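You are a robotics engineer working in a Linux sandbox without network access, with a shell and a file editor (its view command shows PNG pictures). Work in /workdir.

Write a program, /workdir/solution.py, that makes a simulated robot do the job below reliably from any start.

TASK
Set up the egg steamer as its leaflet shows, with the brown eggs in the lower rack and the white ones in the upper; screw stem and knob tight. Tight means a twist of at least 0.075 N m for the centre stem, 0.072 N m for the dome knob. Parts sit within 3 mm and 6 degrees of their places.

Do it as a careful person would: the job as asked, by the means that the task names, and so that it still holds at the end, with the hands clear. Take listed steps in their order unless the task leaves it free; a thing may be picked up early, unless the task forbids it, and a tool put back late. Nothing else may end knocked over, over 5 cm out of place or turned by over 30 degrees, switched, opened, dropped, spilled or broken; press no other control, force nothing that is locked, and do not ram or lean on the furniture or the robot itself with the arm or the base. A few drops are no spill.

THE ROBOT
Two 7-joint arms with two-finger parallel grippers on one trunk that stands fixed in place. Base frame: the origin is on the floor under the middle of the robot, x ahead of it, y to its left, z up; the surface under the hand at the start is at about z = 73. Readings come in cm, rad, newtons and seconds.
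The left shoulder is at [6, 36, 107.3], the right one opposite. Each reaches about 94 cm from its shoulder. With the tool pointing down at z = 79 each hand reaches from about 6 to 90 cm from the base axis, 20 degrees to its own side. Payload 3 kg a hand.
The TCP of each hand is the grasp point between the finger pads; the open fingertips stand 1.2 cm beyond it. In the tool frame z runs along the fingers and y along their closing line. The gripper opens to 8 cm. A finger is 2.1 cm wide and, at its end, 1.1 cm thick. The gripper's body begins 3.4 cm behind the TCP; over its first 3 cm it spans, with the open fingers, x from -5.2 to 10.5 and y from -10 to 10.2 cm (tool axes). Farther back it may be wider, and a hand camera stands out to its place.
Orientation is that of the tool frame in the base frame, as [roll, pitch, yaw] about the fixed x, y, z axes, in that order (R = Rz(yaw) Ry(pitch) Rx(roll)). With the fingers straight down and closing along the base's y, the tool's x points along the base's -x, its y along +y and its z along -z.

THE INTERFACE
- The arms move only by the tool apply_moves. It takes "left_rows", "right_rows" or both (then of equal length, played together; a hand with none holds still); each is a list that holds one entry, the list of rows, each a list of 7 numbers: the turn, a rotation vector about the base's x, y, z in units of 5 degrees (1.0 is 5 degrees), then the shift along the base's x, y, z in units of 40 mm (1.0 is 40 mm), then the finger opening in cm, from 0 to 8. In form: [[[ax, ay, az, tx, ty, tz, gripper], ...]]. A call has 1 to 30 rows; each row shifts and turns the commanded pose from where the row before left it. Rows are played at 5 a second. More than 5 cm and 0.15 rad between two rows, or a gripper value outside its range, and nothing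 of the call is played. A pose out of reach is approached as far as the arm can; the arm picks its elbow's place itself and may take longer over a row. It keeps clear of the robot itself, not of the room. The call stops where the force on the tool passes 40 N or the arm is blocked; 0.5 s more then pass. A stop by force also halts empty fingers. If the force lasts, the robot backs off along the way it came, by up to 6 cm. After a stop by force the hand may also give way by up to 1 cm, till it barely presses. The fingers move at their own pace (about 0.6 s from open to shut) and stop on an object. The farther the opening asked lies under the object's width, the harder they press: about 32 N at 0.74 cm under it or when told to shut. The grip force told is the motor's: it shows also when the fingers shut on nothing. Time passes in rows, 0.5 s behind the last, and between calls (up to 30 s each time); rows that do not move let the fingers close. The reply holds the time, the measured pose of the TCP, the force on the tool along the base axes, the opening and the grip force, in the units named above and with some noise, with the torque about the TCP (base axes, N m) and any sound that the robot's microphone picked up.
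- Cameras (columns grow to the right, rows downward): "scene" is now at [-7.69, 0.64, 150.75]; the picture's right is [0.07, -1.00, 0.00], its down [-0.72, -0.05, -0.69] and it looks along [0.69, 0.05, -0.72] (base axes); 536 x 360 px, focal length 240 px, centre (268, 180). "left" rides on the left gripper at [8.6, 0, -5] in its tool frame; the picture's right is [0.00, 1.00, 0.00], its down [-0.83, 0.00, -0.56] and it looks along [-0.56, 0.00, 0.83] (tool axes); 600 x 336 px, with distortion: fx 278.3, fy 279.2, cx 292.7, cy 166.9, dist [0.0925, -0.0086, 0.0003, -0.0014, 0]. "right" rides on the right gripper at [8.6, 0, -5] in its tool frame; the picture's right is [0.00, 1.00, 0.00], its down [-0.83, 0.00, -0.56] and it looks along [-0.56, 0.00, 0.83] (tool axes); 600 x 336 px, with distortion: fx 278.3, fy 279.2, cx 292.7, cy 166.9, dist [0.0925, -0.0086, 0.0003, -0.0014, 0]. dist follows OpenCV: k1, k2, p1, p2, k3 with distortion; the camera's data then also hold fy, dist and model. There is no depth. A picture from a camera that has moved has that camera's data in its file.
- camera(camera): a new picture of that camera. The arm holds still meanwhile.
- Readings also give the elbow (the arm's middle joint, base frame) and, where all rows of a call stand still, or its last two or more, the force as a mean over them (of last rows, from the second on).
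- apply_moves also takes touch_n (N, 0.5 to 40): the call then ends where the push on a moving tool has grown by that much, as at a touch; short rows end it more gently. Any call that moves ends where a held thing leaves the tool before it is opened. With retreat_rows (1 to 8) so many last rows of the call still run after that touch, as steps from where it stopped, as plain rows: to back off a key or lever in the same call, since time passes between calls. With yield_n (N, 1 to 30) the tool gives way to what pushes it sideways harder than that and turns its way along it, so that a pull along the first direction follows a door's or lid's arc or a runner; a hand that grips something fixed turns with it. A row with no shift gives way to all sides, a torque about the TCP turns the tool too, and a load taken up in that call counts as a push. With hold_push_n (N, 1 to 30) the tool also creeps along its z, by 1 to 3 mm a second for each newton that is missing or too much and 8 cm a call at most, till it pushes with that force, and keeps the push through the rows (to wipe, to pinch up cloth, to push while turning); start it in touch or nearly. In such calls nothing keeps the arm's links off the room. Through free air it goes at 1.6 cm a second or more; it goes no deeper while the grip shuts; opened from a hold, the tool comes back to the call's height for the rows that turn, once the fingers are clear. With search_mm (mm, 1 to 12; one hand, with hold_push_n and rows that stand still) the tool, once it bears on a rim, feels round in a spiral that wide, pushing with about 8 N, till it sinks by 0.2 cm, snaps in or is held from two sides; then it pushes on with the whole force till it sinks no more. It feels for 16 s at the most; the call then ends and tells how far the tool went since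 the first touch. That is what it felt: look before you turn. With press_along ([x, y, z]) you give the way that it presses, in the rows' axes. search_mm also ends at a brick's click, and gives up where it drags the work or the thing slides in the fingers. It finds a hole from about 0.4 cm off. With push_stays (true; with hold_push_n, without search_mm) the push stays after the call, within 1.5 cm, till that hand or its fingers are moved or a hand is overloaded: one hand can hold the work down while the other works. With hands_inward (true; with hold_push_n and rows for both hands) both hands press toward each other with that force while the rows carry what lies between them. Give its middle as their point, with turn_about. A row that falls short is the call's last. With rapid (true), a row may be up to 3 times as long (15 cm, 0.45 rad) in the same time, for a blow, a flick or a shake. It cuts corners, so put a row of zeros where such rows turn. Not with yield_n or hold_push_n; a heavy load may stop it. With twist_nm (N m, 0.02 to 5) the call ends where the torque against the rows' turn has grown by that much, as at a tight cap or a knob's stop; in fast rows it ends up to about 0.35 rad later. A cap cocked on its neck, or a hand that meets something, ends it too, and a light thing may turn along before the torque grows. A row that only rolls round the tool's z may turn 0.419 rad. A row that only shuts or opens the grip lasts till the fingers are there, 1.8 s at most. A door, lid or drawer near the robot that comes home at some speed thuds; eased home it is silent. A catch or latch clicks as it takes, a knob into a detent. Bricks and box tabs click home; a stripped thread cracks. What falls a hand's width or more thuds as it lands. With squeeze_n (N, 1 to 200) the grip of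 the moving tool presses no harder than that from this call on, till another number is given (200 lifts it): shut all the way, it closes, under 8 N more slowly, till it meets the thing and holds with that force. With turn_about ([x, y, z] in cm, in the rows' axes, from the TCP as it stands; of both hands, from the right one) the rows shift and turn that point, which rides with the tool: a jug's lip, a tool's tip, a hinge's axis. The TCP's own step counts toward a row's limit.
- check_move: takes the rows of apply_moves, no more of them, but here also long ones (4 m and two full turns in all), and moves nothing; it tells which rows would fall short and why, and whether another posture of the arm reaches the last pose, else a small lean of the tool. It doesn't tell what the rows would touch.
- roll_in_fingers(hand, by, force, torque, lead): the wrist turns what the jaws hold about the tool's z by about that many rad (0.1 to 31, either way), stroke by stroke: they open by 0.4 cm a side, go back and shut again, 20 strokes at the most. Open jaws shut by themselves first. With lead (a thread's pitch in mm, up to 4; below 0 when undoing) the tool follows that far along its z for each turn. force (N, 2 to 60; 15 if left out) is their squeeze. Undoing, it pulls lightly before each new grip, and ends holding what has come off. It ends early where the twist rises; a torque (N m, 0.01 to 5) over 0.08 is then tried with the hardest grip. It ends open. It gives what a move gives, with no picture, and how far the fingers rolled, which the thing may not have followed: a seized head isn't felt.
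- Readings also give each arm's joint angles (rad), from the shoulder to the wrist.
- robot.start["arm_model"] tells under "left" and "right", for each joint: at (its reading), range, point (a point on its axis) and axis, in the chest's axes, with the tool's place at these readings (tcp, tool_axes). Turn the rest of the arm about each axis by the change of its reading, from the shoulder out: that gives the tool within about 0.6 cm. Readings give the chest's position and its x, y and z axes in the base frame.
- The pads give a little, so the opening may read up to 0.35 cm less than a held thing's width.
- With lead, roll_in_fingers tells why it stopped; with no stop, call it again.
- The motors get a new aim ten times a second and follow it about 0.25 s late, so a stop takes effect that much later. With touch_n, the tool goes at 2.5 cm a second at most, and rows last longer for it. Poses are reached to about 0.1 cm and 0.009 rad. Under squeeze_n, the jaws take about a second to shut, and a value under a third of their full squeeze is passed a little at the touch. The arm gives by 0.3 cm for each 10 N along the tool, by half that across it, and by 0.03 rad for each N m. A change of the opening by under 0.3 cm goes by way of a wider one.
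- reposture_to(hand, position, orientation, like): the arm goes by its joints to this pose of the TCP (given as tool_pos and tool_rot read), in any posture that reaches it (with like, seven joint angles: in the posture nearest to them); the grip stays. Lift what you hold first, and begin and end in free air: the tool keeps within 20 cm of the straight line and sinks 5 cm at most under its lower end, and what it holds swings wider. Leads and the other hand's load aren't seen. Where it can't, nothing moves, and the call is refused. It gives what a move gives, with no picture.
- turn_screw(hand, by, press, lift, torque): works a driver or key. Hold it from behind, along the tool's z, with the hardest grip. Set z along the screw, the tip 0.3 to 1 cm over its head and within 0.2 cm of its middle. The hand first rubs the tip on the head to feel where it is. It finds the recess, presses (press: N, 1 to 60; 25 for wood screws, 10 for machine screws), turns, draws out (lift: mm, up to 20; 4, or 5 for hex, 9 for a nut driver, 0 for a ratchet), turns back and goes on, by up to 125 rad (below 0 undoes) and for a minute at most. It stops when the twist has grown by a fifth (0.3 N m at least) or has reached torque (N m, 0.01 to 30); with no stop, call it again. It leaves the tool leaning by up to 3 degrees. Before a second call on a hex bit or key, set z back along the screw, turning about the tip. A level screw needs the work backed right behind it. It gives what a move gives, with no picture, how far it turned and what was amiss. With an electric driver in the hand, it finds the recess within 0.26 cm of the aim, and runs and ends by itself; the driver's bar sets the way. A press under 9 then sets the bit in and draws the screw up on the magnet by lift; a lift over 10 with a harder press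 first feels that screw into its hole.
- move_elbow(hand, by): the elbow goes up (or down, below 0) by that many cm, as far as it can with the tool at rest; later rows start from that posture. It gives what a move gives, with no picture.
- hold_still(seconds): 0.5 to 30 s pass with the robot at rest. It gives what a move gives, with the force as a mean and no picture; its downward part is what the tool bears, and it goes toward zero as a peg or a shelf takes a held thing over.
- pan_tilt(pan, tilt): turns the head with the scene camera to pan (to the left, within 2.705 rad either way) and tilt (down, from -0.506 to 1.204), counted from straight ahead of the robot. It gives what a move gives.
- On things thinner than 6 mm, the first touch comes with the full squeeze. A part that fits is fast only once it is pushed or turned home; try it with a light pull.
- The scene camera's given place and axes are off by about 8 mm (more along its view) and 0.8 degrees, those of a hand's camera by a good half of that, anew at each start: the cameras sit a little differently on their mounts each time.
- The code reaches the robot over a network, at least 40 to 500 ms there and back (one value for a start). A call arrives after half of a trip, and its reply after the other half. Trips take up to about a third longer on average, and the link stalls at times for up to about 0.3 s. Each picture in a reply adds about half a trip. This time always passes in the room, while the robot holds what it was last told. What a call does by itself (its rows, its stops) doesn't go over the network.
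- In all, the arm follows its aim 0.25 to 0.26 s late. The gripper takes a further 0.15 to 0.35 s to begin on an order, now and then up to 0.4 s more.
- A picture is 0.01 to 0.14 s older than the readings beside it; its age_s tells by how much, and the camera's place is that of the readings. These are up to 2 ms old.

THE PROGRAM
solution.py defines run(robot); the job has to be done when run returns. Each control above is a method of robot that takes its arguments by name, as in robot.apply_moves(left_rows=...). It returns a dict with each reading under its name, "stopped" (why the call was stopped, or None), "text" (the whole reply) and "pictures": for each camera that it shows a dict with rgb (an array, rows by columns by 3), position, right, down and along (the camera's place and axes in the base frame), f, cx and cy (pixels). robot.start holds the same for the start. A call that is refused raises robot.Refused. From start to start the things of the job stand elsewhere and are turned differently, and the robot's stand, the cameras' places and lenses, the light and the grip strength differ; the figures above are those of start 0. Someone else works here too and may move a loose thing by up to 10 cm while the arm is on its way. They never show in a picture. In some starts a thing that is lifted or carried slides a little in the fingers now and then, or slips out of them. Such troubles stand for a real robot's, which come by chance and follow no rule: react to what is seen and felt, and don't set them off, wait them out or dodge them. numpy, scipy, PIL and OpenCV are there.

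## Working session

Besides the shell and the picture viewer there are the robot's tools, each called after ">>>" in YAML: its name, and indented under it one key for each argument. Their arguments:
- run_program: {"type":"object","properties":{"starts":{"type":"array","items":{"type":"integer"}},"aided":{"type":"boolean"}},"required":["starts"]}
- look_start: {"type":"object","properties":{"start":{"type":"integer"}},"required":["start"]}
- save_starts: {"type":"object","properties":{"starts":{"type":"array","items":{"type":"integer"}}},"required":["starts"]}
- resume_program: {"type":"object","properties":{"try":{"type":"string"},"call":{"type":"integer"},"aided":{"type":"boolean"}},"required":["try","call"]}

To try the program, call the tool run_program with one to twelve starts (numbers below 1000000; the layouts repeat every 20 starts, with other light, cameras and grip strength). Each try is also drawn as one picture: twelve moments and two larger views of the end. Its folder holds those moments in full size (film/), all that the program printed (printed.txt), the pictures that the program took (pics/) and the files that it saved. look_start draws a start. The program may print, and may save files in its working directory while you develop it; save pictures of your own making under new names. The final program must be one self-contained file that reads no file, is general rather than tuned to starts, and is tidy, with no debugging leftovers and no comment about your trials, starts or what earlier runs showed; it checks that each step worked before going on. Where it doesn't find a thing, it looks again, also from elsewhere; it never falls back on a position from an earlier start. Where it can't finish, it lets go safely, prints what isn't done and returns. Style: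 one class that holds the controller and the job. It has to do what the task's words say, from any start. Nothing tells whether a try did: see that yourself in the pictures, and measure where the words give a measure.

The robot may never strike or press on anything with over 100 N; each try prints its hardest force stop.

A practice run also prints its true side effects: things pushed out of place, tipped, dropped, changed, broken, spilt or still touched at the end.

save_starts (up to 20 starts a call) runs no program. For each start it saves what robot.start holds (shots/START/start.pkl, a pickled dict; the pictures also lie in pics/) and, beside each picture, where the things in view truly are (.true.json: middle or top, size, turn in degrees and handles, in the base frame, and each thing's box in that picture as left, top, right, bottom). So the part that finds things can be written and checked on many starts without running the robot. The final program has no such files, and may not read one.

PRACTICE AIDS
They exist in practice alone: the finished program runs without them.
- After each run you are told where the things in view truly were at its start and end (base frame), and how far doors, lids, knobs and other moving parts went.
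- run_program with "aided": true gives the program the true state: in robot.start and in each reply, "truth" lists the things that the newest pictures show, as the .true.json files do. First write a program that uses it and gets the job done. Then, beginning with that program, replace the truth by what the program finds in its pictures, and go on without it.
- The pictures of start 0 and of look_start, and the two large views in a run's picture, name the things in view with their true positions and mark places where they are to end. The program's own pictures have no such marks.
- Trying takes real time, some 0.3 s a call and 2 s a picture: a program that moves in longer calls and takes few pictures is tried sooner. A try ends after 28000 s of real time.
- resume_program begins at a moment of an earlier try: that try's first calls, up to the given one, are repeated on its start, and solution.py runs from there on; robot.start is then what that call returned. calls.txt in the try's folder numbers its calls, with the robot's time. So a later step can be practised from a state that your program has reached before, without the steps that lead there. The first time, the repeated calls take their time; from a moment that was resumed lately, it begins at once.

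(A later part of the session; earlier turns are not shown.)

```bash
cd /workdir && cat src/b_vision.py
```

```text
class SteamerJob:
    """The controller and the job."""

    def __init__(self, robot):
        self.robot = robot
        self.readings = dict(robot.start)
        self.openings = {hand: float(np.clip(robot.start[f'{hand}_width'], 0, 8)) for hand in SIDE}
        self.postures = {hand: list(robot.start[f'{hand}_joint angles']) for hand in SIDE}
        self.wrist_ranges = {hand: robot.start['arm_model'][hand]['range'][6] for hand in SIDE}
        self.sights = {hand: np.array([picture['position'] - self.pose(hand)[0], picture['along']]) @ self.pose(hand)[1]
                       for hand, picture in robot.start['pictures'].items() if hand in SIDE}
        self.mounts = {hand: np.zeros(6) for hand in SIDE}
        self.parts = []
        self.base = None
        self.grip = None
        self.doubted = None  # the part in work, which may be anywhere if something goes wrong
        self.spot = None  # where the work is going on
        self.floor = TABLE_HEIGHT + 1.0

    # ------------------------------------------------------------------ pictures

    def make_view(self, camera, picture, hands):
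        """A picture with its tones and its camera; hands lists each hand's place, axes and opening."""
        rgb = picture['rgb'].astype(np.float32)
        pixels = rgb[::4, ::4].reshape(-1, 3)
        pixels = pixels[(pixels.min(axis=1) > 20) & (pixels.max(axis=1) < 245)]
        grey = np.median(pixels / pixels.mean(axis=1, keepdims=True), axis=0)
        red, green, blue = cv2.split(cv2.GaussianBlur(rgb / (255 * grey).astype(np.float32), (0, 0), 0.6))
        light = (red + green + blue) / 3
        axes = np.array([picture['right'], picture['down'], picture['along']], float).T
        return Record(camera=camera, hands=hands, maps={}, place=np.array(picture['position'], float),
                      axes=Rotation.from_matrix(axes).as_matrix(), size=np.array(light.shape[::-1]),
                      focal=np.array([picture['f'], picture.get('fy', picture['f'])], float),
                      centre=np.array([picture['cx'], picture['cy']], float),
                      lens=np.array(picture.get('dist', np.zeros(5)), float),
                      tones=[1.5 * green - blue - 0.5 * red, 1.5 * (red - 1.5 * green + 0.5 * blue), light, -light, light,
                             light], redness=red - 0.5 * (green + blue))

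    def eye(self, view):
        """Place and axes of a view's camera, with the error of its mount taken out."""
        mount = self.mounts[view.camera]
        return view.place + view.axes @ mount[:3], view.axes @ turn(mount[3:])

    def project(self, view, points):
        """Pixels of points; those outside the lens's field land far off the picture."""
        place, axes = self.eye(view)
        x, y, depth = axes.T @ np.reshape(points - place, (-1, 3)).T
        x, y = (np.clip(side / np.maximum(depth, 1e-3), -2, 2) for side in (x, y))
        k1, k2, p1, p2, k3 = view.lens
        square = x * x + y * y
        gain = 1 + square * (k1 + square * (k2 + square * k3))
        gain += 2 * (p1 * y + p2 * x)
        bent = np.array([x * gain + p2 * square, y * gain + p1 * square])
        return np.reshape(bent.T * view.focal + view.centre, (*np.shape(points)[:-1], 2))

    def in_picture(self, view, pixels, margin=3):
        column, row = pixels[..., 0], pixels[..., 1]
        return (column > margin) & (row > margin) & (column < view.size[0] - 1 - margin) \
            & (row < view.size[1] - 1 - margin)

    def hidden_by_hands(self, view, points):
        eye = self.eye(view)[0]
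        hidden = np.zeros(len(points), bool)
        for hand, (place, axes, opening) in view.hands.items():
            boxes = np.concatenate([finger_boxes(opening), HAND_BOXES[:2 if hand == view.camera else None]])
            hidden |= hidden_by_boxes((points - place) @ axes, (eye - place) @ axes, boxes)
        return hidden

    def visible_outline(self, view, part, others):
        """The outline points that a view can see: places, pixels, outward normals in the picture, tones."""
        eye = self.eye(view)[0]
        points, tangents, outward, tones = outline(part, eye, view.focal[0])
        normals = unit(np.cross(tangents, eye - points))
        normals *= np.sign(np.sum(normals * outward, axis=1, keepdims=True))
        pixels = self.project(view, points)
        seen = self.in_picture(view, pixels)
        beside = (points + 0.07 * normals + 0.2 * unit(eye - points))[seen]
        seen[seen] = ~(hidden_by_parts(beside, eye, others) | self.hidden_by_hands(view, beside))
        points, pixels = points[seen], pixels[seen]
        along = unit(self.project(view, points + 0.01 * tangents[seen]) - pixels)
        across = along[:, ::-1] * [1, -1]
        away = self.project(view, points + 0.01 * normals[seen]) - pixels
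        return points, pixels, across * np.sign(np.sum(across * away, axis=1, keepdims=True)), tones[seen]

    def find_edges(self, view, pixels, normals, tones, reach):
        """For each outline point the offset (px) of the best edge along its normal, and its strength."""
        steps = np.arange(-reach - 1, reach + 1.01, 0.5)
        profiles = np.zeros((len(pixels), len(steps)), np.float32)
        for tone in np.unique(tones):
            rows = tones == tone
            for slide in (-1.2, 0, 1.2):
                spots = (pixels[rows] + slide * normals[rows, ::-1] * [1, -1])[:, None] \
                    + steps[:, None] * normals[rows, None]
                profiles[rows] += cv2.remap(view.tones[tone], spots.astype(np.float32), None, cv2.INTER_CUBIC,
                                            borderMode=cv2.BORDER_REPLICATE) / 3
        fall = profiles[:, :-2] - profiles[:, 2:]
        fall = np.maximum(fall, -fall * REVERSED[tones, None])
        before, middle, after = fall[:, :-2], fall[:, 1:-1], fall[:, 2:]
        offsets = steps[2:-2]
        merit = np.sqrt(np.clip(middle, 0, 0.15)) * np.exp(-(offsets / reach) ** 2) \
            * ((middle >= before) & (middle > after) & (middle > 0.01))
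        at = np.arange(len(pixels)), merit.argmax(axis=1)
        nudge = 0.25 * (before[at] - after[at]) / np.minimum(before[at] - 2 * middle[at] + after[at], -1e-6)
        return offsets[at[1]] + nudge.clip(-0.5, 0.5), middle[at] * (merit[at] > 0)

    def fit(self, views, groups, others=(), reaches=(5, 3.5, 2.5, 2, 2), calibrate=False):
        """Move groups of parts till their outlines lie on the edges in the views.

        Each group is a list of parts that move as one, with the spread (three shifts in cm, three turns
        in degrees, base axes) that is likely for it. With calibrate the cameras' mounts are fitted too.
        Each part is left with how many of its outline points were in sight and what share met an edge;
        that share is returned for each group.
        """
        everything = [part for parts, _ in groups for part in parts]
        everything += apart_from(others, *everything)
        cameras = sorted({view.camera for view in views}) if calibrate else []
        likely = np.concatenate([likely for _, likely in groups] + [[0.5] * 3 + [0.6] * 3] * len(cameras))
        likely = likely * np.tile([1, 1, 1] + [np.radians(1)] * 3, len(likely) // 6)
        moved = np.concatenate([np.zeros(6 * len(groups))] + [self.mounts[camera] for camera in cameras])
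        for reach in reaches:
            rows, gaps, weights, slacks, owners = [np.zeros((0, len(likely)))], [[]], [[]], [[]], []
            pivots = [parts[0].pos + 3 * parts[0].rot[:, 2] for parts, _ in groups]
            for view in views:
                place, axes = self.eye(view)
                for index, (parts, _) in enumerate(groups):
                    for part in parts:
                        points, pixels, normals, tones = self.visible_outline(view, part, everything)
                        if not len(points):
                            continue
                        gap, strength = self.find_edges(view, pixels, normals, tones, reach)
                        pull = np.stack([np.sum((self.project(view, points + 0.01 * axis) - pixels) * normals, axis=1)
                                         for axis in np.eye(3)], axis=1) / 0.01
                        row = np.zeros((len(points), len(likely)))
                        row[:, 6 * index:6 * index + 6] = np.hstack([pull, np.cross(points - pivots[index], pull)])
                        if calibrate:
                            at = 6 * (len(groups) + cameras.index(view.camera))
                            row[:, at:at + 6] = -np.hstack([pull @ axes, np.cross(points - place, pull) @ axes])
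                        rows.append(row)
                        gaps.append(gap)
                        weights.append(np.minimum(strength / 0.05, 1))
                        slacks.append(np.maximum(0.07 * np.linalg.norm(pull, axis=1), 0.9))
                        owners += [id(part)] * len(points)
            rows, gaps, weights, slacks = map(np.concatenate, (rows, gaps, weights, slacks))
            step, stiffness = np.zeros(len(likely)), 1 / np.maximum(likely, 1e-4) ** 2
            for width in np.geomspace(reach, max(0.2 * reach, 0.45), 6):
                weighted = rows.T * (weights / (1 + ((gaps - rows @ step) / width) ** 2) ** 2)
                step = np.linalg.solve(weighted @ rows + np.diag(stiffness), weighted @ gaps - stiffness * moved)
            moved += step
            met = (weights > 0) & (np.abs(gaps - rows @ step) < slacks)
            for (parts, _), pivot, change in zip(groups, pivots, step.reshape(-1, 6)):
                for part in parts:
                    part.pos = pivot + change[:3] + turn(change[3:]) @ (part.pos - pivot)
                    part.rot = turn(change[3:]) @ part.rot
                    mine = np.array(owners) == id(part)
                    part.sighted, part.share = int(np.sum(mine)), np.sum(met & mine) / max(np.sum(mine), 1)
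            for camera, mount in zip(cameras, moved[6 * len(groups):].reshape(-1, 6)):
                self.mounts[camera] = mount.copy()
        return [sum(part.share * part.sighted for part in parts) / max(sum(part.sighted for part in parts), 1)
                for parts, _ in groups]

    def edge_maps(self, view, tone):
        """For each of 16 directions, how well an edge of that tone falls off toward it near each pixel."""
        cache = view.maps
        if tone not in cache:
            slope_x, slope_y = (-cv2.Sobel(view.tones[tone], cv2.CV_32F, *order, scale=1 / 8)
                                for order in ((1, 0), (0, 1)))
            size = np.hypot(slope_x, slope_y) + 1e-6
            strength = np.clip((size - 0.006) / (0.015 if tone >= LIGHT else 0.025), 0, 1)
            maps = []
            for angle in np.arange(16) * np.pi / 8:
                agree = (slope_x * float(np.cos(angle)) + slope_y * float(np.sin(angle))) / size
                agree = np.clip(((np.abs(agree) if tone == ANY else agree) - 0.8) / 0.16, 0, 1)
                maps.append(cv2.GaussianBlur(strength * agree, (0, 0), 0.8))
            cache[tone] = (255 * np.array(maps)).astype(np.uint8)
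        return cache[tone]

    def match_map(self, views, sample, centre, half, step):
        """How well a part like sample matches the views at each spot of a grid round centre."""
        tile = 24
        counts = [int(np.ceil(2 * side / step / tile)) for side in half]
        xs, ys = (middle + step * (np.arange(count * tile) - count * tile / 2) for middle, count in zip(centre, counts))
        total, sighted = np.zeros((2, len(xs), len(ys)))
        for view, i, j in ((v, i, j) for v in views for i in range(counts[0]) for j in range(counts[1])):
            cell = np.s_[i * tile:(i + 1) * tile, j * tile:(j + 1) * tile]
            spots = np.stack(np.meshgrid(xs[cell[0]], ys[cell[1]], sample.pos[2], indexing='ij'), axis=-1)
            spots = spots.reshape(-1, 1, 3)
            shown = self.in_picture(view, self.project(view, spots[:, 0] + 2 * UP), -20)
            if not shown.any():
                continue
            part = Record(kind=sample.kind, rot=sample.rot, pos=spots[shown, 0].mean(axis=0))
            wide = Record(**{**vars(view), 'hands': {}, 'size': view.size + 600, 'centre': view.centre + 300})
            points, _, normals, tones = self.visible_outline(wide, part, [part])
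            if len(points) < 8:
                continue
            chosen = np.linspace(0, len(points) - 1, min(len(points), 90)).astype(int)
            points, normals, tones = points[chosen], normals[chosen], tones[chosen]
            pixels = self.project(view, points - part.pos + spots)
            inside = self.in_picture(view, pixels, 1)
            column, row = np.moveaxis(np.rint(pixels).astype(int) * inside[..., None], -1, 0)
            way = np.rint(np.arctan2(normals[:, 1], normals[:, 0]) * 8 / np.pi).astype(int) % 16
            match = np.zeros(inside.shape)
            for tone in np.unique(tones):
                mine = tones == tone
                match[:, mine] = self.edge_maps(view, tone)[way[mine], row[:, mine], column[:, mine]] / 255
            inside &= ~self.hand_mask(view)[row, column]
            total[cell] += (match * inside).mean(axis=1).reshape(tile, tile)
            sighted[cell] += inside.mean(axis=1).reshape(tile, tile)
        return xs, ys, total / (np.maximum(sighted, 0.6) + 0.1)

    def hand_mask(self, view):
        """The pixels that a hand's own fingers cover."""
        if not hasattr(view, 'mask'):
            mask = np.zeros(view.size[::-1], np.uint8)
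            if view.camera in view.hands:
                place, axes, opening = view.hands[view.camera]
                for box in finger_boxes(opening):
                    corners = np.stack(np.meshgrid(*box.T), axis=-1).reshape(-1, 3)
                    pixels = self.project(view, place + corners @ axes.T)
                    cv2.fillConvexPoly(mask, cv2.convexHull(pixels.astype(np.int32)), 1)
            view.mask = mask > 0
        return view.mask

    def colour_fits(self, views, part):
        if part.kind not in COLOURS:
            return True
        height, least, most = COLOURS[part.kind]
        middle, samples = part.pos + height * part.rot[:, 2], []
        for view in views:
            pixel = self.project(view, middle)
            if self.in_picture(view, pixel, 5) and not self.hidden_by_hands(view, middle[None])[0]:
                column, row = np.rint(pixel).astype(int)
                yellow, red, light = (np.percentile(tone[row - 4:row + 5, column - 4:column + 5], 35)
                                      for tone in (view.tones[YELLOW], view.redness, view.tones[LIGHT]))
                samples.append([yellow / (light + 0.02), red / (light + 0.02), light])
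        return np.sum(np.all((np.reshape(samples, (-1, 3)) > least) & (np.reshape(samples, (-1, 3)) < most), axis=1)) \
            > 0.45 * len(samples)

    def search(self, views, kind, known, count, centre, half, height, least=0.25):
        """The best matches for an upright part that stands clear of the known ones, best first."""
        radius = STOCK[kind][1]
        xs, ys, match = self.match_map(views, new_part(kind, [0, 0, height]), centre, half, 0.3)

        def rule_out(place, distance):
            match[np.hypot(xs[:, None] - place[0], ys - place[1]) < distance] = 0

        for other in known:
            if other.kind in STOCK:
                rule_out(other.pos, STOCK[other.kind][1] + radius - 1.5)
        found = []
        while len(found) < count and match.max() > least:
            i, j = np.unravel_index(match.argmax(), match.shape)
            part = new_part(kind, [xs[i], ys[j], height])
            part.match = match[i, j]
            rule_out(part.pos, 1.5)
            if self.colour_fits(views, part):
                found.append(part)
                rule_out(part.pos, 2 * radius - 1.0)
                if kind == 'rack':
                    self.find_rack_yaw(views, part)
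        return found

    def find_rack_yaw(self, views, rack):
        trials = [new_part('rack', rack.pos, yaw) for yaw in range(-45, 45, 15)]
        for trial in trials:
            self.fit(views[:2], [([trial], (0.3, 0.3, 0.3, 0.1, 0.1, 8))], reaches=(3, 2))
        best = max(trials, key=lambda trial: trial.share * trial.sighted)
        rack.rot = about_z(yaw_of(best.rot))

    def calibrate(self, views):
        """Find the error of one camera's mount from the large parts that it sees, and return those."""
        marks, centre = [], np.add(WORK_AREA[0], (0, 20 * SIDE[views[0].camera]))
        for kind in ('base', 'riser', 'rack'):
            marks += self.search(views[:1], kind, marks, STOCK[kind][0], centre, (21, 32), self.floor, least=0.42)
        groups = [([mark], (1, 1, 1, 0.01, 0.01, 5 * (mark.kind == 'rack'))) for mark in marks]
        for count in range(1, len(views) + 1 if marks else 0):
            self.fit(views[:count], groups, reaches=(6, 4, 2.5), calibrate=True)
        return [mark for mark in marks if mark.share > 0.55]

    def identify(self, views, kind, count, centre, half, height):
        """Up to count parts of a kind, chosen among the best matches by how well their outlines fit."""
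        found = self.search(views[::2] if len(views) > 4 else views, kind, self.parts, count + 3, centre, half, height)
        for part in found:
            self.fit(views, [([part], spread(part, 0.4, 0.1))], self.parts, reaches=(4, 2.5, 2))
        if kind in EGG_TONES and self.base:
            found = [egg if egg.share > 0.85 else self.fit_fallen_egg(views, egg) for egg in found]
        found = [part for part in found if part.share > 0.58 and part.sighted > 50
                 and all(np.linalg.norm(part.pos - known.pos) > 2.5 for known in self.parts if known.kind == kind)]
        return sorted(found, key=lambda part: -part.share - part.match)[:count]

    def fit_fallen_egg(self, views, egg):
        """The best fit for an egg that may lean or lie any way."""
        def settled(start, rot):
            trial = displaced(start, rot=rot, pivot=middle_of(start))
            self.fit(views, [([trial], spread(egg, 0.6, 0.6, 25))], self.parts, reaches=(9, 6, 4, 2.5, 2))
            return trial

        best = max((settled(egg, turn(heading(angle))) for angle in range(0, 360, 90)), key=lambda trial: trial.share)
        flipped = settled(best, turn(np.pi * best.rot[:, 0]))
        return max(egg, best, flipped, key=lambda trial: trial.share - tilt_of(trial.rot) / 2000)

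    def read_base_yaw(self, views):
        """The base's heading from the lettering on its wall, which marks its front; None if it isn't seen."""
        out = np.array([heading(angle) for angle in range(360)])
        ink, weight = np.zeros((2, 360))
        for view in views:
            eye = self.eye(view)[0]
            wall = self.base.pos + 7.5 * out[:, None] + np.multiply.outer([2.2, 2.5, 3.1, 3.35, 3.6, 4.2, 4.4], UP)
            pixels = self.project(view, wall)
            light = cv2.remap(view.tones[LIGHT], pixels.astype(np.float32), None, cv2.INTER_LINEAR)
            lifted = wall[:, 0] + 0.3 * out
            seen = self.in_picture(view, pixels).all(axis=1) & ~hidden_by_parts(lifted, eye, self.parts) \
                & ~self.hidden_by_hands(view, lifted)
            facing = seen * np.clip(np.sum(unit(eye - lifted) * out, axis=1) - 0.3, 0, None)
            ink += facing * (1 - light[:, 2:5].mean(axis=1) / (light[:, [0, 1, 5, 6]].mean(axis=1) + 0.01))
            weight += facing
        ink = (weight > 0.1) * (np.clip(ink / (weight + 1e-6), 0, 0.14) - 0.06)
        lettered = sum(np.roll(ink, shift) for shift in range(-29, 31))
        return wrap(lettered.argmax() - 181.0) if lettered.max() > 1.5 else None
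```

```bash
cd /workdir && cat src/c_motion.py
```

```text
    # ------------------------------------------------------------------ moving

    def call(self, control, **arguments):
        """Use a control of the robot and keep its readings; a held part goes with the hand."""
        reply = getattr(self.robot, control)(**arguments)
        self.readings.update(reply)
        if self.grip:
            place, axes = self.pose(self.grip.hand)
            self.grip.part.pos, self.grip.part.rot = place + axes @ self.grip.pos, axes @ self.grip.rot
        return reply

    def pose(self, hand):
        return (np.array(self.readings[f'{hand}_tool_pos'], float),
                Rotation.from_euler('xyz', self.readings[f'{hand}_tool_rot']).as_matrix())

    def width(self, hand):
        return self.readings[f'{hand}_width']

    def rows_along(self, hand, poses, step, swing):
        rows, last = [], self.pose(hand)
        for pose in poses:
            for place, axes in poses_between(last, pose, step, swing):
                rows.append([*(np.degrees(turn_of(axes @ last[1].T)) / 5), *((place - last[0]) / 4)])
                last = place, axes
        return rows

    def play(self, rows, still=0, **guards):
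        """Play the rows of one hand or both. True if a guard ended them; any other stop is a setback."""
        count = max(map(len, rows.values())) + still
        padded = {hand: [[*map(float, row), self.openings[hand]] for row in own + [[0] * 6] * (count - len(own))]
                  for hand, own in rows.items()}
        for first in range(0, count, 30):
            reply = self.call('apply_moves', **guards,
                              **{f'{hand}_rows': [own[first:first + 30]] for hand, own in padded.items()})
            if self.grip and (self.width(self.grip.hand) < self.grip.width - 0.5 or 'left the tool' in reply['text']):
                kind, self.grip = self.grip.part.kind, None
                raise RuntimeError(f'the {kind} has left the fingers')
            if 'out of reach' in reply['text']:
                raise RuntimeError('a pose is out of reach')
            if reply['stopped'] and 'touch_n' not in guards and 'twist_nm' not in guards:
                raise RuntimeError(reply['stopped'])
            if reply['stopped']:
                return True
        return False

    def move(self, hand, *poses, step=4.0, swing=0.13, still=0, **guards):
        """Go through the poses. True if a guard ended the move before the last one."""
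        stopped = self.play({hand: self.rows_along(hand, poses, step, swing)}, still, **guards)
        if not stopped and np.linalg.norm(self.pose(hand)[0] - poses[-1][0]) > 1.0:
            raise RuntimeError(f'the {hand} hand does not reach {np.round(poses[-1][0])}')
        return stopped

    def shift(self, hand, vector, **options):
        place, axes = self.pose(hand)
        return self.move(hand, (place + vector, axes), **options)

    def trim(self, hand, pose, tolerance=0.1):
        """Take out what a move has left of its error."""
        for _ in range(3):
            place, axes = self.pose(hand)
            if np.linalg.norm(pose[0] - place) + 10 * np.linalg.norm(turn_of(pose[1] @ axes.T)) < tolerance:
                return
            self.move(hand, pose, step=0.5, swing=0.03, still=1)

    def set_fingers(self, hand, opening, **guards):
        self.openings[hand] = float(opening)
        self.play({hand: []}, still=1, **guards)

    def look(self, hand):
        picture = self.call('camera', camera=hand)['pictures'][hand]
        return self.make_view(hand, picture, {each: (*self.pose(each), self.width(each)) for each in SIDE})

    def viewpoint(self, hand, target, distance, yaw, lean):
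        """The tool pose from which the hand's camera looks at target."""
        (mount, along), axes = self.sights[hand], tool_axes(yaw, lean)
        return target - axes @ (mount + distance * along), axes

    def obstacles(self, *without):
        return np.concatenate([np.zeros((0, 3))] + [surface(part.kind) @ part.rot.T + part.pos
                                                    for part in apart_from(self.parts, *without)])

    def clearance(self, pose, opening, points, grip=None):
        """Least distance from the points to a hand at that pose, and to what it grips."""
        points = points[(level_distance(points.T, pose[0][:, None]) < 22) & (points[:, 2] > pose[0][2] - 17)]
        gap = gap_to_boxes(points[points[:, 2] > pose[0][2] - 9], pose,
                           np.concatenate([HAND_BOXES, finger_boxes(opening)]))
        if grip:
            shape = surface(grip.part.kind)
            gap = min(gap, gap_to_boxes(points, (pose[0] + pose[1] @ grip.pos, pose[1] @ grip.rot),
                                        np.array([[shape.min(axis=0), shape.max(axis=0)]])))
        return gap

    def travel(self, hand, goal, still=1):
        """Go to a pose by the lowest way that keeps the hand and its load clear of the parts."""
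        start = self.pose(hand)
        grip = self.grip if self.grip and self.grip.hand == hand else None
        points = self.obstacles(grip and grip.part)
        opening = self.width(hand) if grip else max(self.width(hand), self.openings[hand])
        ends = [(pose[0], self.clearance(pose, opening, points, grip) - 0.3) for pose in (start, goal)]

        def is_free(route):
            return all(self.clearance(pose, opening, points, grip)
                       > min(2.0, *(gap + 0.15 * np.linalg.norm(pose[0] - end) for end, gap in ends))
                       for leg in zip([start] + route, route) for pose in poses_between(*leg, 2.5, 0.2))

        lowest = min(start[0][2], goal[0][2])
        if level_distance(start[0], goal[0]) > 8:
            lowest = max(lowest, self.floor + 9.5 + (start[0][2] - grip.part.pos[2] if grip else 2))
        for height in np.arange(lowest, max(lowest + 1, self.floor + 44), 3.0):
            route = [(np.append(place[:2], max(place[2], height)), axes) for place, axes in (start, goal)] + [goal]
            route = [pose for before, pose in zip([start] + route, route)
                     if np.linalg.norm(pose[0] - before[0]) + np.linalg.norm(pose[1] - before[1]) > 1e-3] or [goal]
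            if is_free(route):
                break
        self.move(hand, *route, step=3.0 if grip else 4.5, swing=0.11 if grip else 0.14, still=still)

    def park(self, hand):
        """Take an empty hand out of the way, and bring its arm back to the posture of the start."""
        pose = np.array([56.0, 46.0 * SIDE[hand], self.floor + 27]), tool_axes(0)
        if np.linalg.norm(self.pose(hand)[0] - pose[0]) > 2:
            self.travel(hand, pose, still=0)
        if self.is_twisted(hand):
            self.call('reposture_to', hand=hand, position=self.readings[f'{hand}_tool_pos'],
                      orientation=self.readings[f'{hand}_tool_rot'], like=self.postures[hand])

    def is_twisted(self, hand):
        return np.abs(np.subtract(self.readings[f'{hand}_joint angles'], self.postures[hand])[[0, 2]]).min() > 0.8

    def look_at(self, hand, target, distance, yaw, lean):
        """A view of target, from farther off where the hand would come too near a part."""
        points, self.openings[hand] = self.obstacles(), 8.0
        poses = [self.viewpoint(hand, target, distance + farther, yaw, lean) for farther in range(0, 20, 2)]
        self.travel(hand, next((pose for pose in poses if self.clearance(pose, 8, points) > 2), poses[-1]), still=2)
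        return self.look(hand)

    def look_round(self, hand, foot):
        """Views from three sides of what stands at foot."""
        self.park(OTHER[hand])
        return [self.look_at(hand, foot + 2 * UP, 26, yaw * SIDE[hand], 5) for yaw in (-75, -10, 50)]
```

```bash
cd /workdir && head -c 29000 src/d_job.py
```

```text
    # ------------------------------------------------------------------ finding

    def all_of(self, kind):
        return [part for part in self.parts if part.kind == kind]

    def steamer(self):
        """The base with all that has been put on it."""
        return [self.base] + [part for part in apart_from(self.parts, self.base) if part.placed]

    def on_axis(self, height):
        return self.base.pos + height * UP

    def hand_for(self, place):
        return 'left' if place[1] > self.base.pos[1] - 2 else 'right'

    def sweeps(self):
        """More and more views of the table, six with each hand's camera at a time."""
        views = []
        for reach, side, distance in ((64, 20, 34), (60, 24, 40), (58, 17, 36)):
            fresh = []
            for yaw, lean, farther in ((0, -10, 4), (-25, -10, 0), (-55, -15, -2), (-20, -34, -1), (55, -15, -2),
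                                       (25, 5, 0)):
                self.play({hand: self.rows_along(hand, [self.viewpoint(
                    hand, np.array([reach, side * sign, self.floor + 1]), distance + farther, yaw, lean)], 4.5, 0.14)
                    for hand, sign in SIDE.items()}, still=2)
                fresh += [self.look(hand) for hand in SIDE]
            views += sorted(fresh, key=lambda view: view.camera)
            yield views

    def survey(self):
        """Look over the table, calibrate the hands' cameras on the large parts and find every part."""
        for views in self.sweeps():
            left, right = self.calibrate(views[-12:-6]), self.calibrate(views[-6:])
            if not (left and right):
                continue
            self.floor, self.parts = np.median([mark.pos[2] for mark in left + right]), []
            for mark in sorted(left + right, key=lambda mark: -mark.share * mark.sighted):
                if all(level_distance(mark.pos, part.pos) > 8 for part in self.parts):
                    mark.pos[2] = self.floor
                    self.parts.append(mark)
            places = np.array([part.pos[:2] for part in self.parts])
            if self.take_stock(views, (places.min(axis=0) + places.max(axis=0)) / 2, np.ptp(places, axis=0) / 2 + 7):
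                self.fit(views, [([part], spread(part, 0.3, 0.005)) for part in self.parts if part.kind in STOCK],
                         self.parts, reaches=(3, 2, 2), calibrate=True)
                self.base = self.all_of('base')[0]
                self.base.placed = True
                return
        raise RuntimeError('not all parts are to be seen')

    def take_stock(self, views, centre, half):
        """Search for the parts that the list lacks, first round centre. True if all are there then."""
        for kind, (count, _, rise) in STOCK.items():
            for area, floor in (((centre, half), self.floor), (WORK_AREA, self.floor), (WORK_AREA, TABLE_HEIGHT)):
                missing = count - len(self.all_of(kind))
                for part in self.identify(views, kind, missing, *area, floor + rise) if missing > 0 else []:
                    if tilt_of(part.rot) < 1:
                        part.pos[2] = floor + rise
                    self.parts.append(part)
        stands = [part for part in self.parts if part.kind not in STOCK]
        in_use = [new_part(STANDS[part.kind], [*part.pos[:2], self.floor]) for part in self.parts
                  if part.kind in STANDS and not part.seat and tilt_of(part.rot) < TOPPLED]
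        if any(all(level_distance(new.pos, old.pos) > 1.5 for old in stands) for new in in_use):
            self.parts = apart_from(self.parts, *stands) + in_use
        return all(len(self.all_of(kind)) == count for kind, (count, _, _) in STOCK.items())

    def is_missing(self, views, part):
        """Whether the views show the place of a part, but not the part."""
        trial = displaced(part)
        self.fit(views, [([trial], spread(part, 0.3, 0.1))], apart_from(self.parts, part), reaches=(7, 4, 2.5))
        self.note('there', part, trial)
        return trial.sighted > 20 and not (trial.share > 0.4 and np.linalg.norm(trial.pos - part.pos) < 0.4
                                           and self.colour_fits(views, trial))

    def find_steamer(self, views):
        """Measure where the steamer stands; if it has been moved, search for it."""
        parts = self.steamer()
        turning = 6 * any(part.kind == 'rack' for part in parts)
        loose = (0.5, 0.5, 0.01, 0.01, 0.01, turning)
        if self.fit(views, [(parts, loose)], self.parts, reaches=(8, 5, 3, 2))[0] > 0.5:
            return
        trials = []
        for match in self.search(views, 'base', [], 4, self.base.pos[:2], (14, 14), self.base.pos[2], least=0.1):
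            for yaw in range(-45, 45, 15) if turning else [0]:
                moved = [displaced(part, match.pos - self.base.pos, about_z(yaw), self.base.pos) for part in parts]
                trials.append((self.fit(views, [(moved, loose)], reaches=(5, 3, 2))[0], moved))
        share, moved = max(trials, key=lambda trial: trial[0], default=(0, None))
        if share < 0.5:
            raise RuntimeError('the steamer is not to be seen')
        for part, found in zip(parts, moved):
            part.pos, part.rot = found.pos, found.rot

    def find_all_again(self, views, spot):
        """Bring the list of parts up to date; the views are of the spot where something was amiss."""
        self.parts = [part for part in self.parts
                      if part.placed or part.kind not in STOCK or not self.is_missing(views, part)]
        known = list(self.parts)
        if not self.take_stock(views, spot[:2], (14, 14)):
            for hand in SIDE:
                self.park(hand)
            views = next((more for more in self.sweeps() if self.take_stock(more, spot[:2], (14, 14))), None)
        if not views:
            raise RuntimeError('not all parts are to be seen')
        for part in apart_from(self.parts, *known):
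            if part.kind in STOCK:
                self.fit(views, [([part], spread(part, 0.3, 0.2, 15 if part.kind in EGG_TONES else 0.5))], self.parts)
                self.note('found', part.pos, part)

    def orient_base(self):
        """Read which way the base faces; the racks are lined up with it."""
        self.park('right')
        views = []
        for yaw in (-10, -70, 50):
            views.append(self.look_at('left', self.on_axis(4), 30, yaw, 15))
            self.find_steamer(views)
            facing = self.read_base_yaw(views)
            self.note('yaw', facing, 0)
            if facing is not None:
                self.base.rot = about_z(facing)
                return

    # ------------------------------------------------------------------ handling

    def grip_pose(self, hand, part, yaw, lean):
        """The pose that grips a part; yaw and lean are what the tool has once the part is upright."""
        style, axes = GRIPS[part.kind], righting(part.rot[:, 2]).T @ tool_axes(yaw, lean)
        aside = RISER_RADIUS * SIDE[hand] if part.kind == 'riser' else 0
        return backed_off((part.pos + style.height * part.rot[:, 2] + aside * axes[:, 1], axes), style.back)

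    def room_at(self, pose, part, points):
        """How far the open hand keeps from the points on its way to a grip."""
        return min(self.clearance(backed_off(pose, back), GRIPS[part.kind].opening, points) for back in (0, 2, 5))

    def choose_grip(self, hand, part, yaw):
        """The grip near that yaw which leaves the hand the most room: its merit and its pose."""
        points, enough = self.obstacles(part), 0.3 if self.is_on_steamer(part) else 1.5
        poses = {change: self.grip_pose(hand, part, yaw + change, GRIPS[part.kind].lean) for change in range(-60, 61, 5)}
        return max(((min(self.room_at(pose, part, points), enough) - abs(change) / 400, pose)
                    for change, pose in poses.items()), key=lambda choice: choice[0])

    def is_on_steamer(self, part):
        return level_distance(part.pos, self.base.pos) < STOCK['base'][1]

    def hover(self, hand, part, pose):
        """Open the fingers a little way back from a grip, with the other hand out of the way."""
        other = self.pose(OTHER[hand])[0]
        if level_distance(other, part.pos) < 30 or level_distance(other, self.base.pos) < 17:
            self.park(OTHER[hand])
        if self.is_twisted(hand):
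            self.park(hand)
        self.openings[hand] = GRIPS[part.kind].opening
        self.travel(hand, backed_off(pose, 6), still=2)

    def reach_for(self, hand, part, pose):
        """Put the open fingers round a part, after a last look at it from close by."""
        self.spot = part.pos.copy()
        self.hover(hand, part, pose)
        if self.is_missing([self.look(hand)], part):
            if self.is_missing(self.look_round(self.hand_for(part.pos), part.pos), part):
                raise RuntimeError(f'the {part.kind} is not where it was')
            self.hover(hand, part, pose)
        if self.move(hand, backed_off(pose, 0.3), step=0.5, still=1, touch_n=4):
            raise RuntimeError(f'the hand met something on its way to the {part.kind}')
        self.trim(hand, pose)

    def shut_on(self, hand, part, squeeze):
        self.set_fingers(hand, 0, squeeze_n=squeeze)
        if abs(self.width(hand) - GRIPS[part.kind].width) > 0.4 + 0.1 * GRIPS[part.kind].width:
            raise RuntimeError(f'the fingers did not shut on the {part.kind}')

    def fetch(self, hand, part, yaw):
        """Pick a part up, unless it is in the hand already."""
        if not self.grip:
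            self.pick(hand, part, self.choose_grip(hand, part, yaw)[1])

    def pick(self, hand, part, aimed):
        self.reach_for(hand, part, aimed)
        self.doubted = part
        self.shut_on(hand, part, GRIPS[part.kind].squeeze)
        self.note('took', 0, part.kind)
        place, axes = self.pose(hand)
        self.grip = Record(hand=hand, part=part, width=self.width(hand), source=(place, axes),
                           pos=(part.pos - place) @ axes, rot=axes.T @ part.rot)
        self.grip.pos[1] -= (aimed[0] - place) @ axes[:, 1]
        part.grips += 1
        self.lift()
        if part.kind == 'riser':
            self.hold_as(self.given_way(RISER_SAG))

    def hold_as(self, model):
        """Take the held part to sit in the fingers as the model does."""
        grip, (place, axes) = self.grip, self.pose(self.grip.hand)
        grip.part.pos, grip.part.rot = model.pos, model.rot
        grip.pos, grip.rot = (model.pos - place) @ axes, axes.T @ model.rot

    def lift(self):
        """Raise the held part out of what it stands in, or off the stem."""
        part = self.grip.part
        rise = GRIPS[part.kind].lift
        if part.kind != 'stem' and level_distance(part.pos, self.base.pos) < 2:
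            rise = STEM_TOP + 1.5 - self.load_height()
        if self.shift(self.grip.hand, rise * UP, step=0.5, touch_n=8):
            raise RuntimeError(f'the {part.kind} is stuck')

    def carry_pose(self, foot, yaw, tilt=0.0):
        """The pose that stands the held part at foot, with the hand heading yaw and both tipped back by tilt."""
        axes = self.pose(self.grip.hand)[1]
        axes = righting(axes @ self.grip.rot[:, 2]) @ axes
        axes = about_z(yaw) @ turn([0, -np.radians(tilt), 0]) @ about_z(-yaw_of(axes)) @ axes
        return foot - axes @ self.grip.pos, axes

    def watch(self, hand, height):
        """Stand an empty hand where its camera sees the steamer's axis at that height from the side."""
        self.openings[hand] = 8.0
        self.travel(hand, self.viewpoint(hand, self.on_axis(height), 34, -65 * SIDE[hand], 25))

    def given_way(self, drop):
        """The held part as it would be had it sunk by drop: the ring sags about its rim, other parts slide."""
        part, place = self.grip.part, self.pose(self.grip.hand)[0]
        if part.kind != 'riser':
            return displaced(part, -drop * UP)
        return displaced(part, rot=turn(drop / RISER_RADIUS * unit(np.cross(UP, part.pos - place))), pivot=place)

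    def measure_load(self, cameras, sway=0.0, sink=0.3):
        """Measure how the held part sits in the fingers, where it may have slid, and where the steamer is."""
        part = self.grip.part
        views = [self.look(camera) for camera in cameras]
        before = Record(**vars(part))
        trials = []
        for drop in (0, 2 * sink, 4 * sink):
            trial = self.given_way(drop)
            self.fit(views, [([trial], spread(part, 0.3, sink, sway))], apart_from(self.parts, part), (12, 8, 5, 3))
            trials.append(trial)
            if trial.share > 0.75:
                break
        best = max(trials, key=lambda trial: trial.share)
        part.pos, part.rot = best.pos, best.rot
        shares = self.fit(views, [([part], spread(part, 0.2, min(sink, 0.2), sway / 2)), (self.steamer(), STEADY)],
                          self.parts, reaches=(7, 4, 3, 2, 2))
        self.note('load', before, (part, shares))
        if shares[0] < 0.35:
            raise RuntimeError(f'the {part.kind} is not seen in the hand')
        self.hold_as(part)
        if shares[1] < 0.4:
            raise RuntimeError('the steamer is not where it was')

    def aim(self, cameras, pose, sway=0.0, sink=0.3):
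        """Bring the held part to where pose() wants it, correcting by what the cameras see."""
        hand = self.grip.hand
        for _ in range(3):
            self.measure_load(cameras, sway, sink)
            place, axes = self.pose(hand)
            wanted = pose()
            self.trim(hand, wanted, 0.07)
            if level_distance(wanted[0], place) < 0.3 and np.linalg.norm(turn_of(wanted[1] @ axes.T)) < 0.04:
                return

    def load_height(self):
        return self.grip.part.pos[2] - self.base.pos[2]

    def lower(self, height, step, force=3.0):
        """Lower the held part's foot to that height over the base's foot. True if it touched on the way."""
        touched = self.shift(self.grip.hand, (height - self.load_height()) * UP, step=step, still=1, touch_n=force)
        self.note('lower', height, touched)
        return touched

    def press(self):
        """Push the held part down gently, and give way to whatever guides it sideways."""
        self.play({self.grip.hand: []}, still=10, hold_push_n=4, press_along=[0, 0, -1], yield_n=1)
        self.note('press', 0, 0)

    def thread_on(self, above, past):
        """Lower the held part from one height to another; where it stands on an edge, try a little beside."""
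        hand = self.grip.hand
        place, axes = self.pose(hand)
        hops = [radius * heading(angle) for radius, count in ((0.0, 1), (0.17, 6), (0.34, 10))
                for angle in np.arange(count) * 360 / count]
        for hop in hops:
            if hop.any():
                self.shift(hand, (above - self.load_height()) * UP, step=0.4)
                self.trim(hand, (np.append((place + hop)[:2], self.pose(hand)[0][2]), axes), 0.04)
            if self.lower(past - 0.2, 0.12):
                self.press()
            if self.load_height() < past:
                return
        raise RuntimeError(f'the {self.grip.part.kind} does not go on')

    def set_down(self, height, slack):
        """Set the held part down where it should come to rest at that height."""
        if self.load_height() > height + 1.5:
            self.lower(height + 0.6, 0.4, 6)
        self.lower(height - slack, 0.12)
        for _ in range(3):
            self.press()
            if abs(self.load_height() - height) < slack:
                self.shift(self.grip.hand, 0.1 * UP)
                return
        raise RuntimeError(f'the {self.grip.part.kind} comes to rest {self.load_height() - height:+.1f} cm off')

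    def let_go(self, hand, opening):
        self.grip = None
        self.set_fingers(hand, opening)
        self.shift(hand, 1.0 * UP, step=0.5)
        self.move(hand, backed_off(self.pose(hand), 5), step=1.5, still=2)

    def stand_up(self, egg):
        """Stand an egg that leans or lies in the nearest empty cup, by a grip that has room at both ends."""
        hand = self.hand_for(egg.pos)
        others = apart_from([part for part in self.parts if part.kind in EGG_TONES], egg)
        cup = min((cup for cup in self.all_of('cup') if all(level_distance(cup.pos, other.pos) > 3 for other in others)),
                  key=lambda cup: level_distance(cup.pos, egg.pos))
        upright = new_part(egg.kind, cup.pos + STOCK[egg.kind][2] * UP)
        board = [[*(egg.pos[:2] + offset), self.floor] for offset in product(range(-18, 19), repeat=2)]
        points = np.concatenate([self.obstacles(egg), board])

        def merit(choice):
            poses = [self.grip_pose(hand, part, *choice) for part in (egg, upright)]
            slant = sum(tilt_of(-axes) for _, axes in poses)
            return min(0.5, *(self.room_at(pose, egg, points) for pose in poses)) - slant / 200

        yaw, lean = max(product(range(-90, 91, 10), range(-60, 31, 15)), key=merit)
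        self.pick(hand, egg, self.grip_pose(hand, egg, yaw, lean))
        self.travel(hand, self.carry_pose(upright.pos + 2.5 * UP, yaw))
        self.shift(hand, -3 * UP, step=0.2, touch_n=3)
        self.let_go(hand, GRIPS[egg.kind].opening)
        egg.pos, egg.rot = upright.pos, upright.rot
        views = self.look_round(self.hand_for(cup.pos), cup.pos)
        self.fit(views, [([egg], spread(egg, 0.3, 0.2, 15))], self.parts, reaches=(9, 6, 4, 2.5, 2))
        self.note('found', egg.pos, egg)
        if egg.share < 0.6 or tilt_of(egg.rot) > TOPPLED:
            raise RuntimeError('the egg does not stand in its cup')

    # ------------------------------------------------------------------ checking

    def assign(self, kind, support, offset, merit=lambda part: -part.pos[0]):
        """The part for a seat on a support: the one that was chosen for it before, else the best that is free."""
        parts = self.all_of(kind)
        chosen = [part for part in parts if part.seat and part.seat[0] is support and np.allclose(part.seat[1], offset)]
        part = chosen[0] if chosen else max((part for part in parts if not part.seat), key=merit)
        part.seat = support, offset
        return part

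    def inspect(self, views, part, play=0.0):
        """Measure a part at its seat; it counts as placed if it sits well, at most play higher. True if it is there."""
        part.pos, part.rot = seat_of(part) + play / 2 * UP, about_z(yaw_of(part.rot))
        rest = apart_from(self.steamer(), part), STEADY
        self.fit(views, [([part], spread(part, 0.3, 0.3)), rest], self.parts, reaches=(9, 6, 4, 2.5))
        sway, tilt = TILTS[part.kind]
        self.fit(views, [([part], spread(part, 0.2, 0.2, sway)), rest], self.parts, reaches=(3, 2.5, 2, 2))
        error = part.pos + EGG_HALF * (part.rot[:, 2] - UP) - seat_of(part)
        error[2] -= np.clip(error[2], 0, play)
        skew = wrap(yaw_of(part.rot) - yaw_of(self.base.rot), 90) if part.kind == 'rack' else 0
        excess = max(np.linalg.norm(error) / 0.3, tilt_of(part.rot) / tilt, abs(skew) / 5)
        seen = part.share > 0.45 and self.colour_fits(views, part)
        # The limits widen with each new grip and each passed look, so that noise can't keep the job going round.
        part.placed = seen and excess < 0.75 + 0.25 * max(part.grips + part.passes, 1)
        part.passes += part.placed
        self.note('inspect', error, part)
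        return seen

    def check(self, views, part):
        self.doubted, self.spot = part, seat_of(part)
        if not (self.inspect(views, part) and part.placed):
            raise RuntimeError(f'the {part.kind} does not sit well')
        self.doubted = None

    def release(self, cameras):
        """Let go of a part that has been set down, and check it."""
        hand, part = self.grip.hand, self.grip.part
        self.let_go(hand, GRIPS[part.kind].opening)
        self.check([self.look(camera) for camera in cameras], part)

    # ------------------------------------------------------------------ screwing

    def wrist_room(self, hand, sense):
        """How many degrees the wrist can still roll; sense 1 tightens and -1 undoes."""
        (low, high), angle = self.wrist_ranges[hand], self.readings[f'{hand}_joint angles'][6]
        return max(np.degrees(angle - low if sense * SIDE[hand] > 0 else high - angle) - 12, 0)

    def roll(self, hand, degrees, rate=23.5, **guards):
        """Turn the tool about its own z (above 0 tightens), rate degrees a row. True if a guard ended it."""
        count = max(int(np.ceil(abs(degrees) / rate)), 1)
        row = [*(self.pose(hand)[1][:, 2] * degrees / count / 5), 0, 0, 0]
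        return self.play({hand: [row] * count}, **guards)

    def wind_back(self, hand, part, squeeze):
        """Let go of a threaded part, turn the wrist back by whole sixths of a turn and take hold again."""
        self.set_fingers(hand, GRIPS[part.kind].width + 1.0)
        self.roll(hand, -60 * (self.wrist_room(hand, -1) // 60))
        self.trim(hand, self.grip_pose(hand, part, yaw_of(self.pose(hand)[1]), 0))
        self.shut_on(hand, part, squeeze)

    def start_thread(self):
        """Turn the held part onto its thread, and make sure by a light pull that the thread has taken."""
        hand, part, thread = self.grip.hand, self.grip.part, THREADS[self.grip.part.kind]
        self.set_fingers(hand, 0, squeeze_n=thread.light)
        self.roll(hand, self.wrist_room(hand, 1), 15, twist_nm=0.06, hold_push_n=max(thread.push, 3))
        self.note('first', 0, 0)
        height = self.load_height()
        self.set_fingers(hand, 0, squeeze_n=GRIPS[part.kind].squeeze)
        self.shift(hand, 0.6 * UP, step=0.06, touch_n=5)
        self.note('pull', height, 0)
        if self.load_height() > height + 0.3:
            self.roll(hand, yaw_of(self.pose(hand)[1]) + 30 * SIDE[hand])
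            raise RuntimeError(f'the thread of the {part.kind} has not taken')
        self.grip = None
        part.pos, part.rot, part.placed = seat_of(part) + thread.length * UP, np.eye(3), True
        self.fit([self.look(camera) for camera in SIDE], [(self.steamer(), STEADY)], self.parts, reaches=(7, 4, 3, 2))

    def tighten(self, hand, part):
        """Turn on slowly with a firm grip. True if the twist passes the one asked for; a margin is then added."""
        thread = THREADS[part.kind]

        def stroke(twist):
            self.wind_back(hand, part, thread.firm)
            return self.roll(hand, thread.sweep, 1.5, twist_nm=twist, hold_push_n=thread.push)

        tight = stroke(LEAST_TWIST)
        self.note('least', 0, tight)
        if tight:
            stroke(MOST_TWIST)
            self.note('most', 0, 0)
        return tight

    def screw_home(self, hand, part):
        """Run a part down with a light grip that slips before harm is done, then tighten and check it."""
        thread = THREADS[part.kind]
        for _ in range(16):
            self.wind_back(hand, part, thread.light)
            sweep = self.wrist_room(hand, 1)
            stopped = self.roll(hand, sweep, 20, twist_nm=0.05, hold_push_n=thread.push)
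            self.note('stroke', sweep, stopped)
            part.pos[2] = max(part.pos[2] - PITCH * sweep / 360, seat_of(part)[2])
            if stopped and self.tighten(hand, part):
                break
        else:
            raise RuntimeError(f'the {part.kind} does not get tight')
        self.let_go(hand, GRIPS[part.kind].opening)
        self.roll(hand, yaw_of(self.pose(hand)[1]) + 30 * SIDE[hand], still=2)
        self.watch(OTHER[hand], part.seat[1][2] + GRIPS[part.kind].height / 2)
        self.check([self.look(camera) for camera in SIDE], part)

    # ------------------------------------------------------------------ the leaflet's steps

    def handling(self, part):
        """The hand for a part, the heading that suits that hand, and the cameras."""
        hand = self.grip.hand if self.grip else self.hand_for(part.pos)
        return hand, -30 * SIDE[hand], (hand, OTHER[hand])

    def fit_stem(self):
        stem = self.assign('stem', self.base, STEM_SEAT * UP)
        hand, yaw, cameras = self.handling(stem)
        if stem.placed:
            self.reach_for(hand, stem, self.choose_grip(hand, stem, yaw)[1])
        else:
            self.fetch(hand, stem, yaw)
            self.travel(hand, self.carry_pose(self.on_axis(12), yaw))
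            self.watch(OTHER[hand], 11)
            self.measure_load(cameras, sway=2)
            self.move(hand, self.carry_pose(self.on_axis(STUD_TOP + 1.2), yaw), step=1.5, still=2)
            # Against the base's floor the stem's foot can't be made out, so its height is not measured again.
            self.aim(cameras, lambda: self.carry_pose(self.on_axis(STUD_TOP + 0.7), yaw), sway=1, sink=0.005)
            self.thread_on(STUD_TOP + 0.5, STUD_TOP - 0.3)
            self.set_down(STEM_SEAT + THREADS['stem'].length, 0.6)
            self.start_thread()
        self.screw_home(hand, stem)

    def fit_rack(self, height):
        rack = self.assign('rack', self.base, height * UP)
        if rack.placed:
            return
        hand, yaw, cameras = self.handling(rack)
        usual = 1.5 * yaw

        def above(foot):
            turned = yaw_of(rack.rot) - yaw_of(self.pose(hand)[1])
            return self.carry_pose(self.on_axis(foot), usual + wrap(yaw_of(self.base.rot) - turned - usual, 90))

        self.fetch(hand, rack, usual - wrap(yaw_of(self.base.rot) - yaw_of(rack.rot), 90) / 2)
        self.travel(hand, above(STEM_TOP + 2))
        self.watch(OTHER[hand], 18)
        self.aim(cameras, lambda: above(STEM_TOP + 0.7), sway=3)
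        self.thread_on(STEM_TOP + 0.4, STEM_TOP - 0.8)
        if self.load_height() > STEM_SHOULDER + 0.2:
            self.lower(STEM_SHOULDER + 0.2, 0.4, 6)
        self.thread_on(STEM_SHOULDER + 0.2, STEM_SHOULDER - 1.2)
        self.set_down(height, 0.4)
        self.release(cameras)

    def fit_egg(self, egg, hand, yaw):
        def above(rise):
            return self.carry_pose(seat_of(egg) + rise * UP, yaw)

        if tilt_of(egg.rot) > TOPPLED and not self.grip and not self.is_on_steamer(egg):
            self.stand_up(egg)
        self.park(OTHER[hand])
        self.fetch(hand, egg, yaw if self.is_on_steamer(egg) else -45 * SIDE[hand])
        sway = tilt_of(egg.rot) / 2 if egg.grips > 1 or tilt_of(egg.rot) > 3 else 0.0
        self.travel(hand, backed_off(above(2.5), 4), still=0)
        if self.move(hand, above(2.5), above(1.8), step=0.5, still=2, touch_n=5):
            raise RuntimeError('the egg met something on its way')
        self.aim([hand], lambda: above(1.0), sway)
        self.set_down(seat_of(egg)[2] - self.base.pos[2], 0.4)
        self.let_go(hand, GRIPS[egg.kind].opening)
        egg.pos, egg.placed, self.doubted = seat_of(egg), True, None

    def fill_rack(self, kind):
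        rack = max((part for part in self.all_of('rack') if part.placed), key=lambda part: part.pos[2])
        nests = sorted((np.append(nest, -EGG_SINK) for nest in NESTS), key=lambda nest: (rack.rot @ nest)[1])
        for hand, pair in (('left', nests[2:]), ('right', nests[:2])):
            for nest in sorted(pair, key=lambda nest: -(rack.rot @ nest)[0]):
                egg = self.assign(kind, rack, nest, lambda part: self.choose_grip(hand, part, -45 * SIDE[hand])[0])
                out = rack.rot @ nest
                if not egg.placed:
                    self.fit_egg(egg, hand, SIDE[hand] * max(np.degrees(np.arctan2(abs(out[1]), out[0])) - 180, -115))
        views = self.look_round('right', rack.pos)
        for egg in self.all_of(kind):
            self.check(views, egg)

    def fit_riser(self):
        """Held by its rim, the ring is set down rear edge first, so that the hand stays clear of the stem."""
        riser = self.assign('riser', self.base, LEDGE * UP)
        if riser.placed:
            return
        hand, usual, cameras = self.handling(riser)

        def tipped(rise, tilt):
            offset = RISER_RADIUS * np.array([np.cos(np.radians(tilt)) - 1, 0, np.sin(np.radians(tilt))])
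            return self.carry_pose(self.on_axis(LEDGE + rise) + offset, 0, tilt)

        self.fetch(hand, riser, usual)
        self.travel(hand, self.carry_pose(self.on_axis(STEM_TOP + 4), 0))
        self.watch(OTHER[hand], 18)
        self.measure_load(cameras, sway=8)
        stem = surface('stem') + self.all_of('stem')[0].pos
        tilt = next((tilt for tilt in range(6, 18) if self.clearance(tipped(0, tilt), 1, stem) > 0.3), 18)
        self.note('tilt', tilt, 0)
        self.move(hand, tipped(STEM_TOP - LEDGE, tilt), tipped(8, tilt), step=1.5, swing=0.05, still=2)
        self.aim(cameras, lambda: tipped(7, tilt), sway=3)
        self.move(hand, tipped(1.5, tilt), step=0.4, still=2, touch_n=3)
        self.aim(cameras, lambda: tipped(1.0, tilt), sway=2)
        self.lower(self.load_height() - 1.3, 0.1)
        self.r
```

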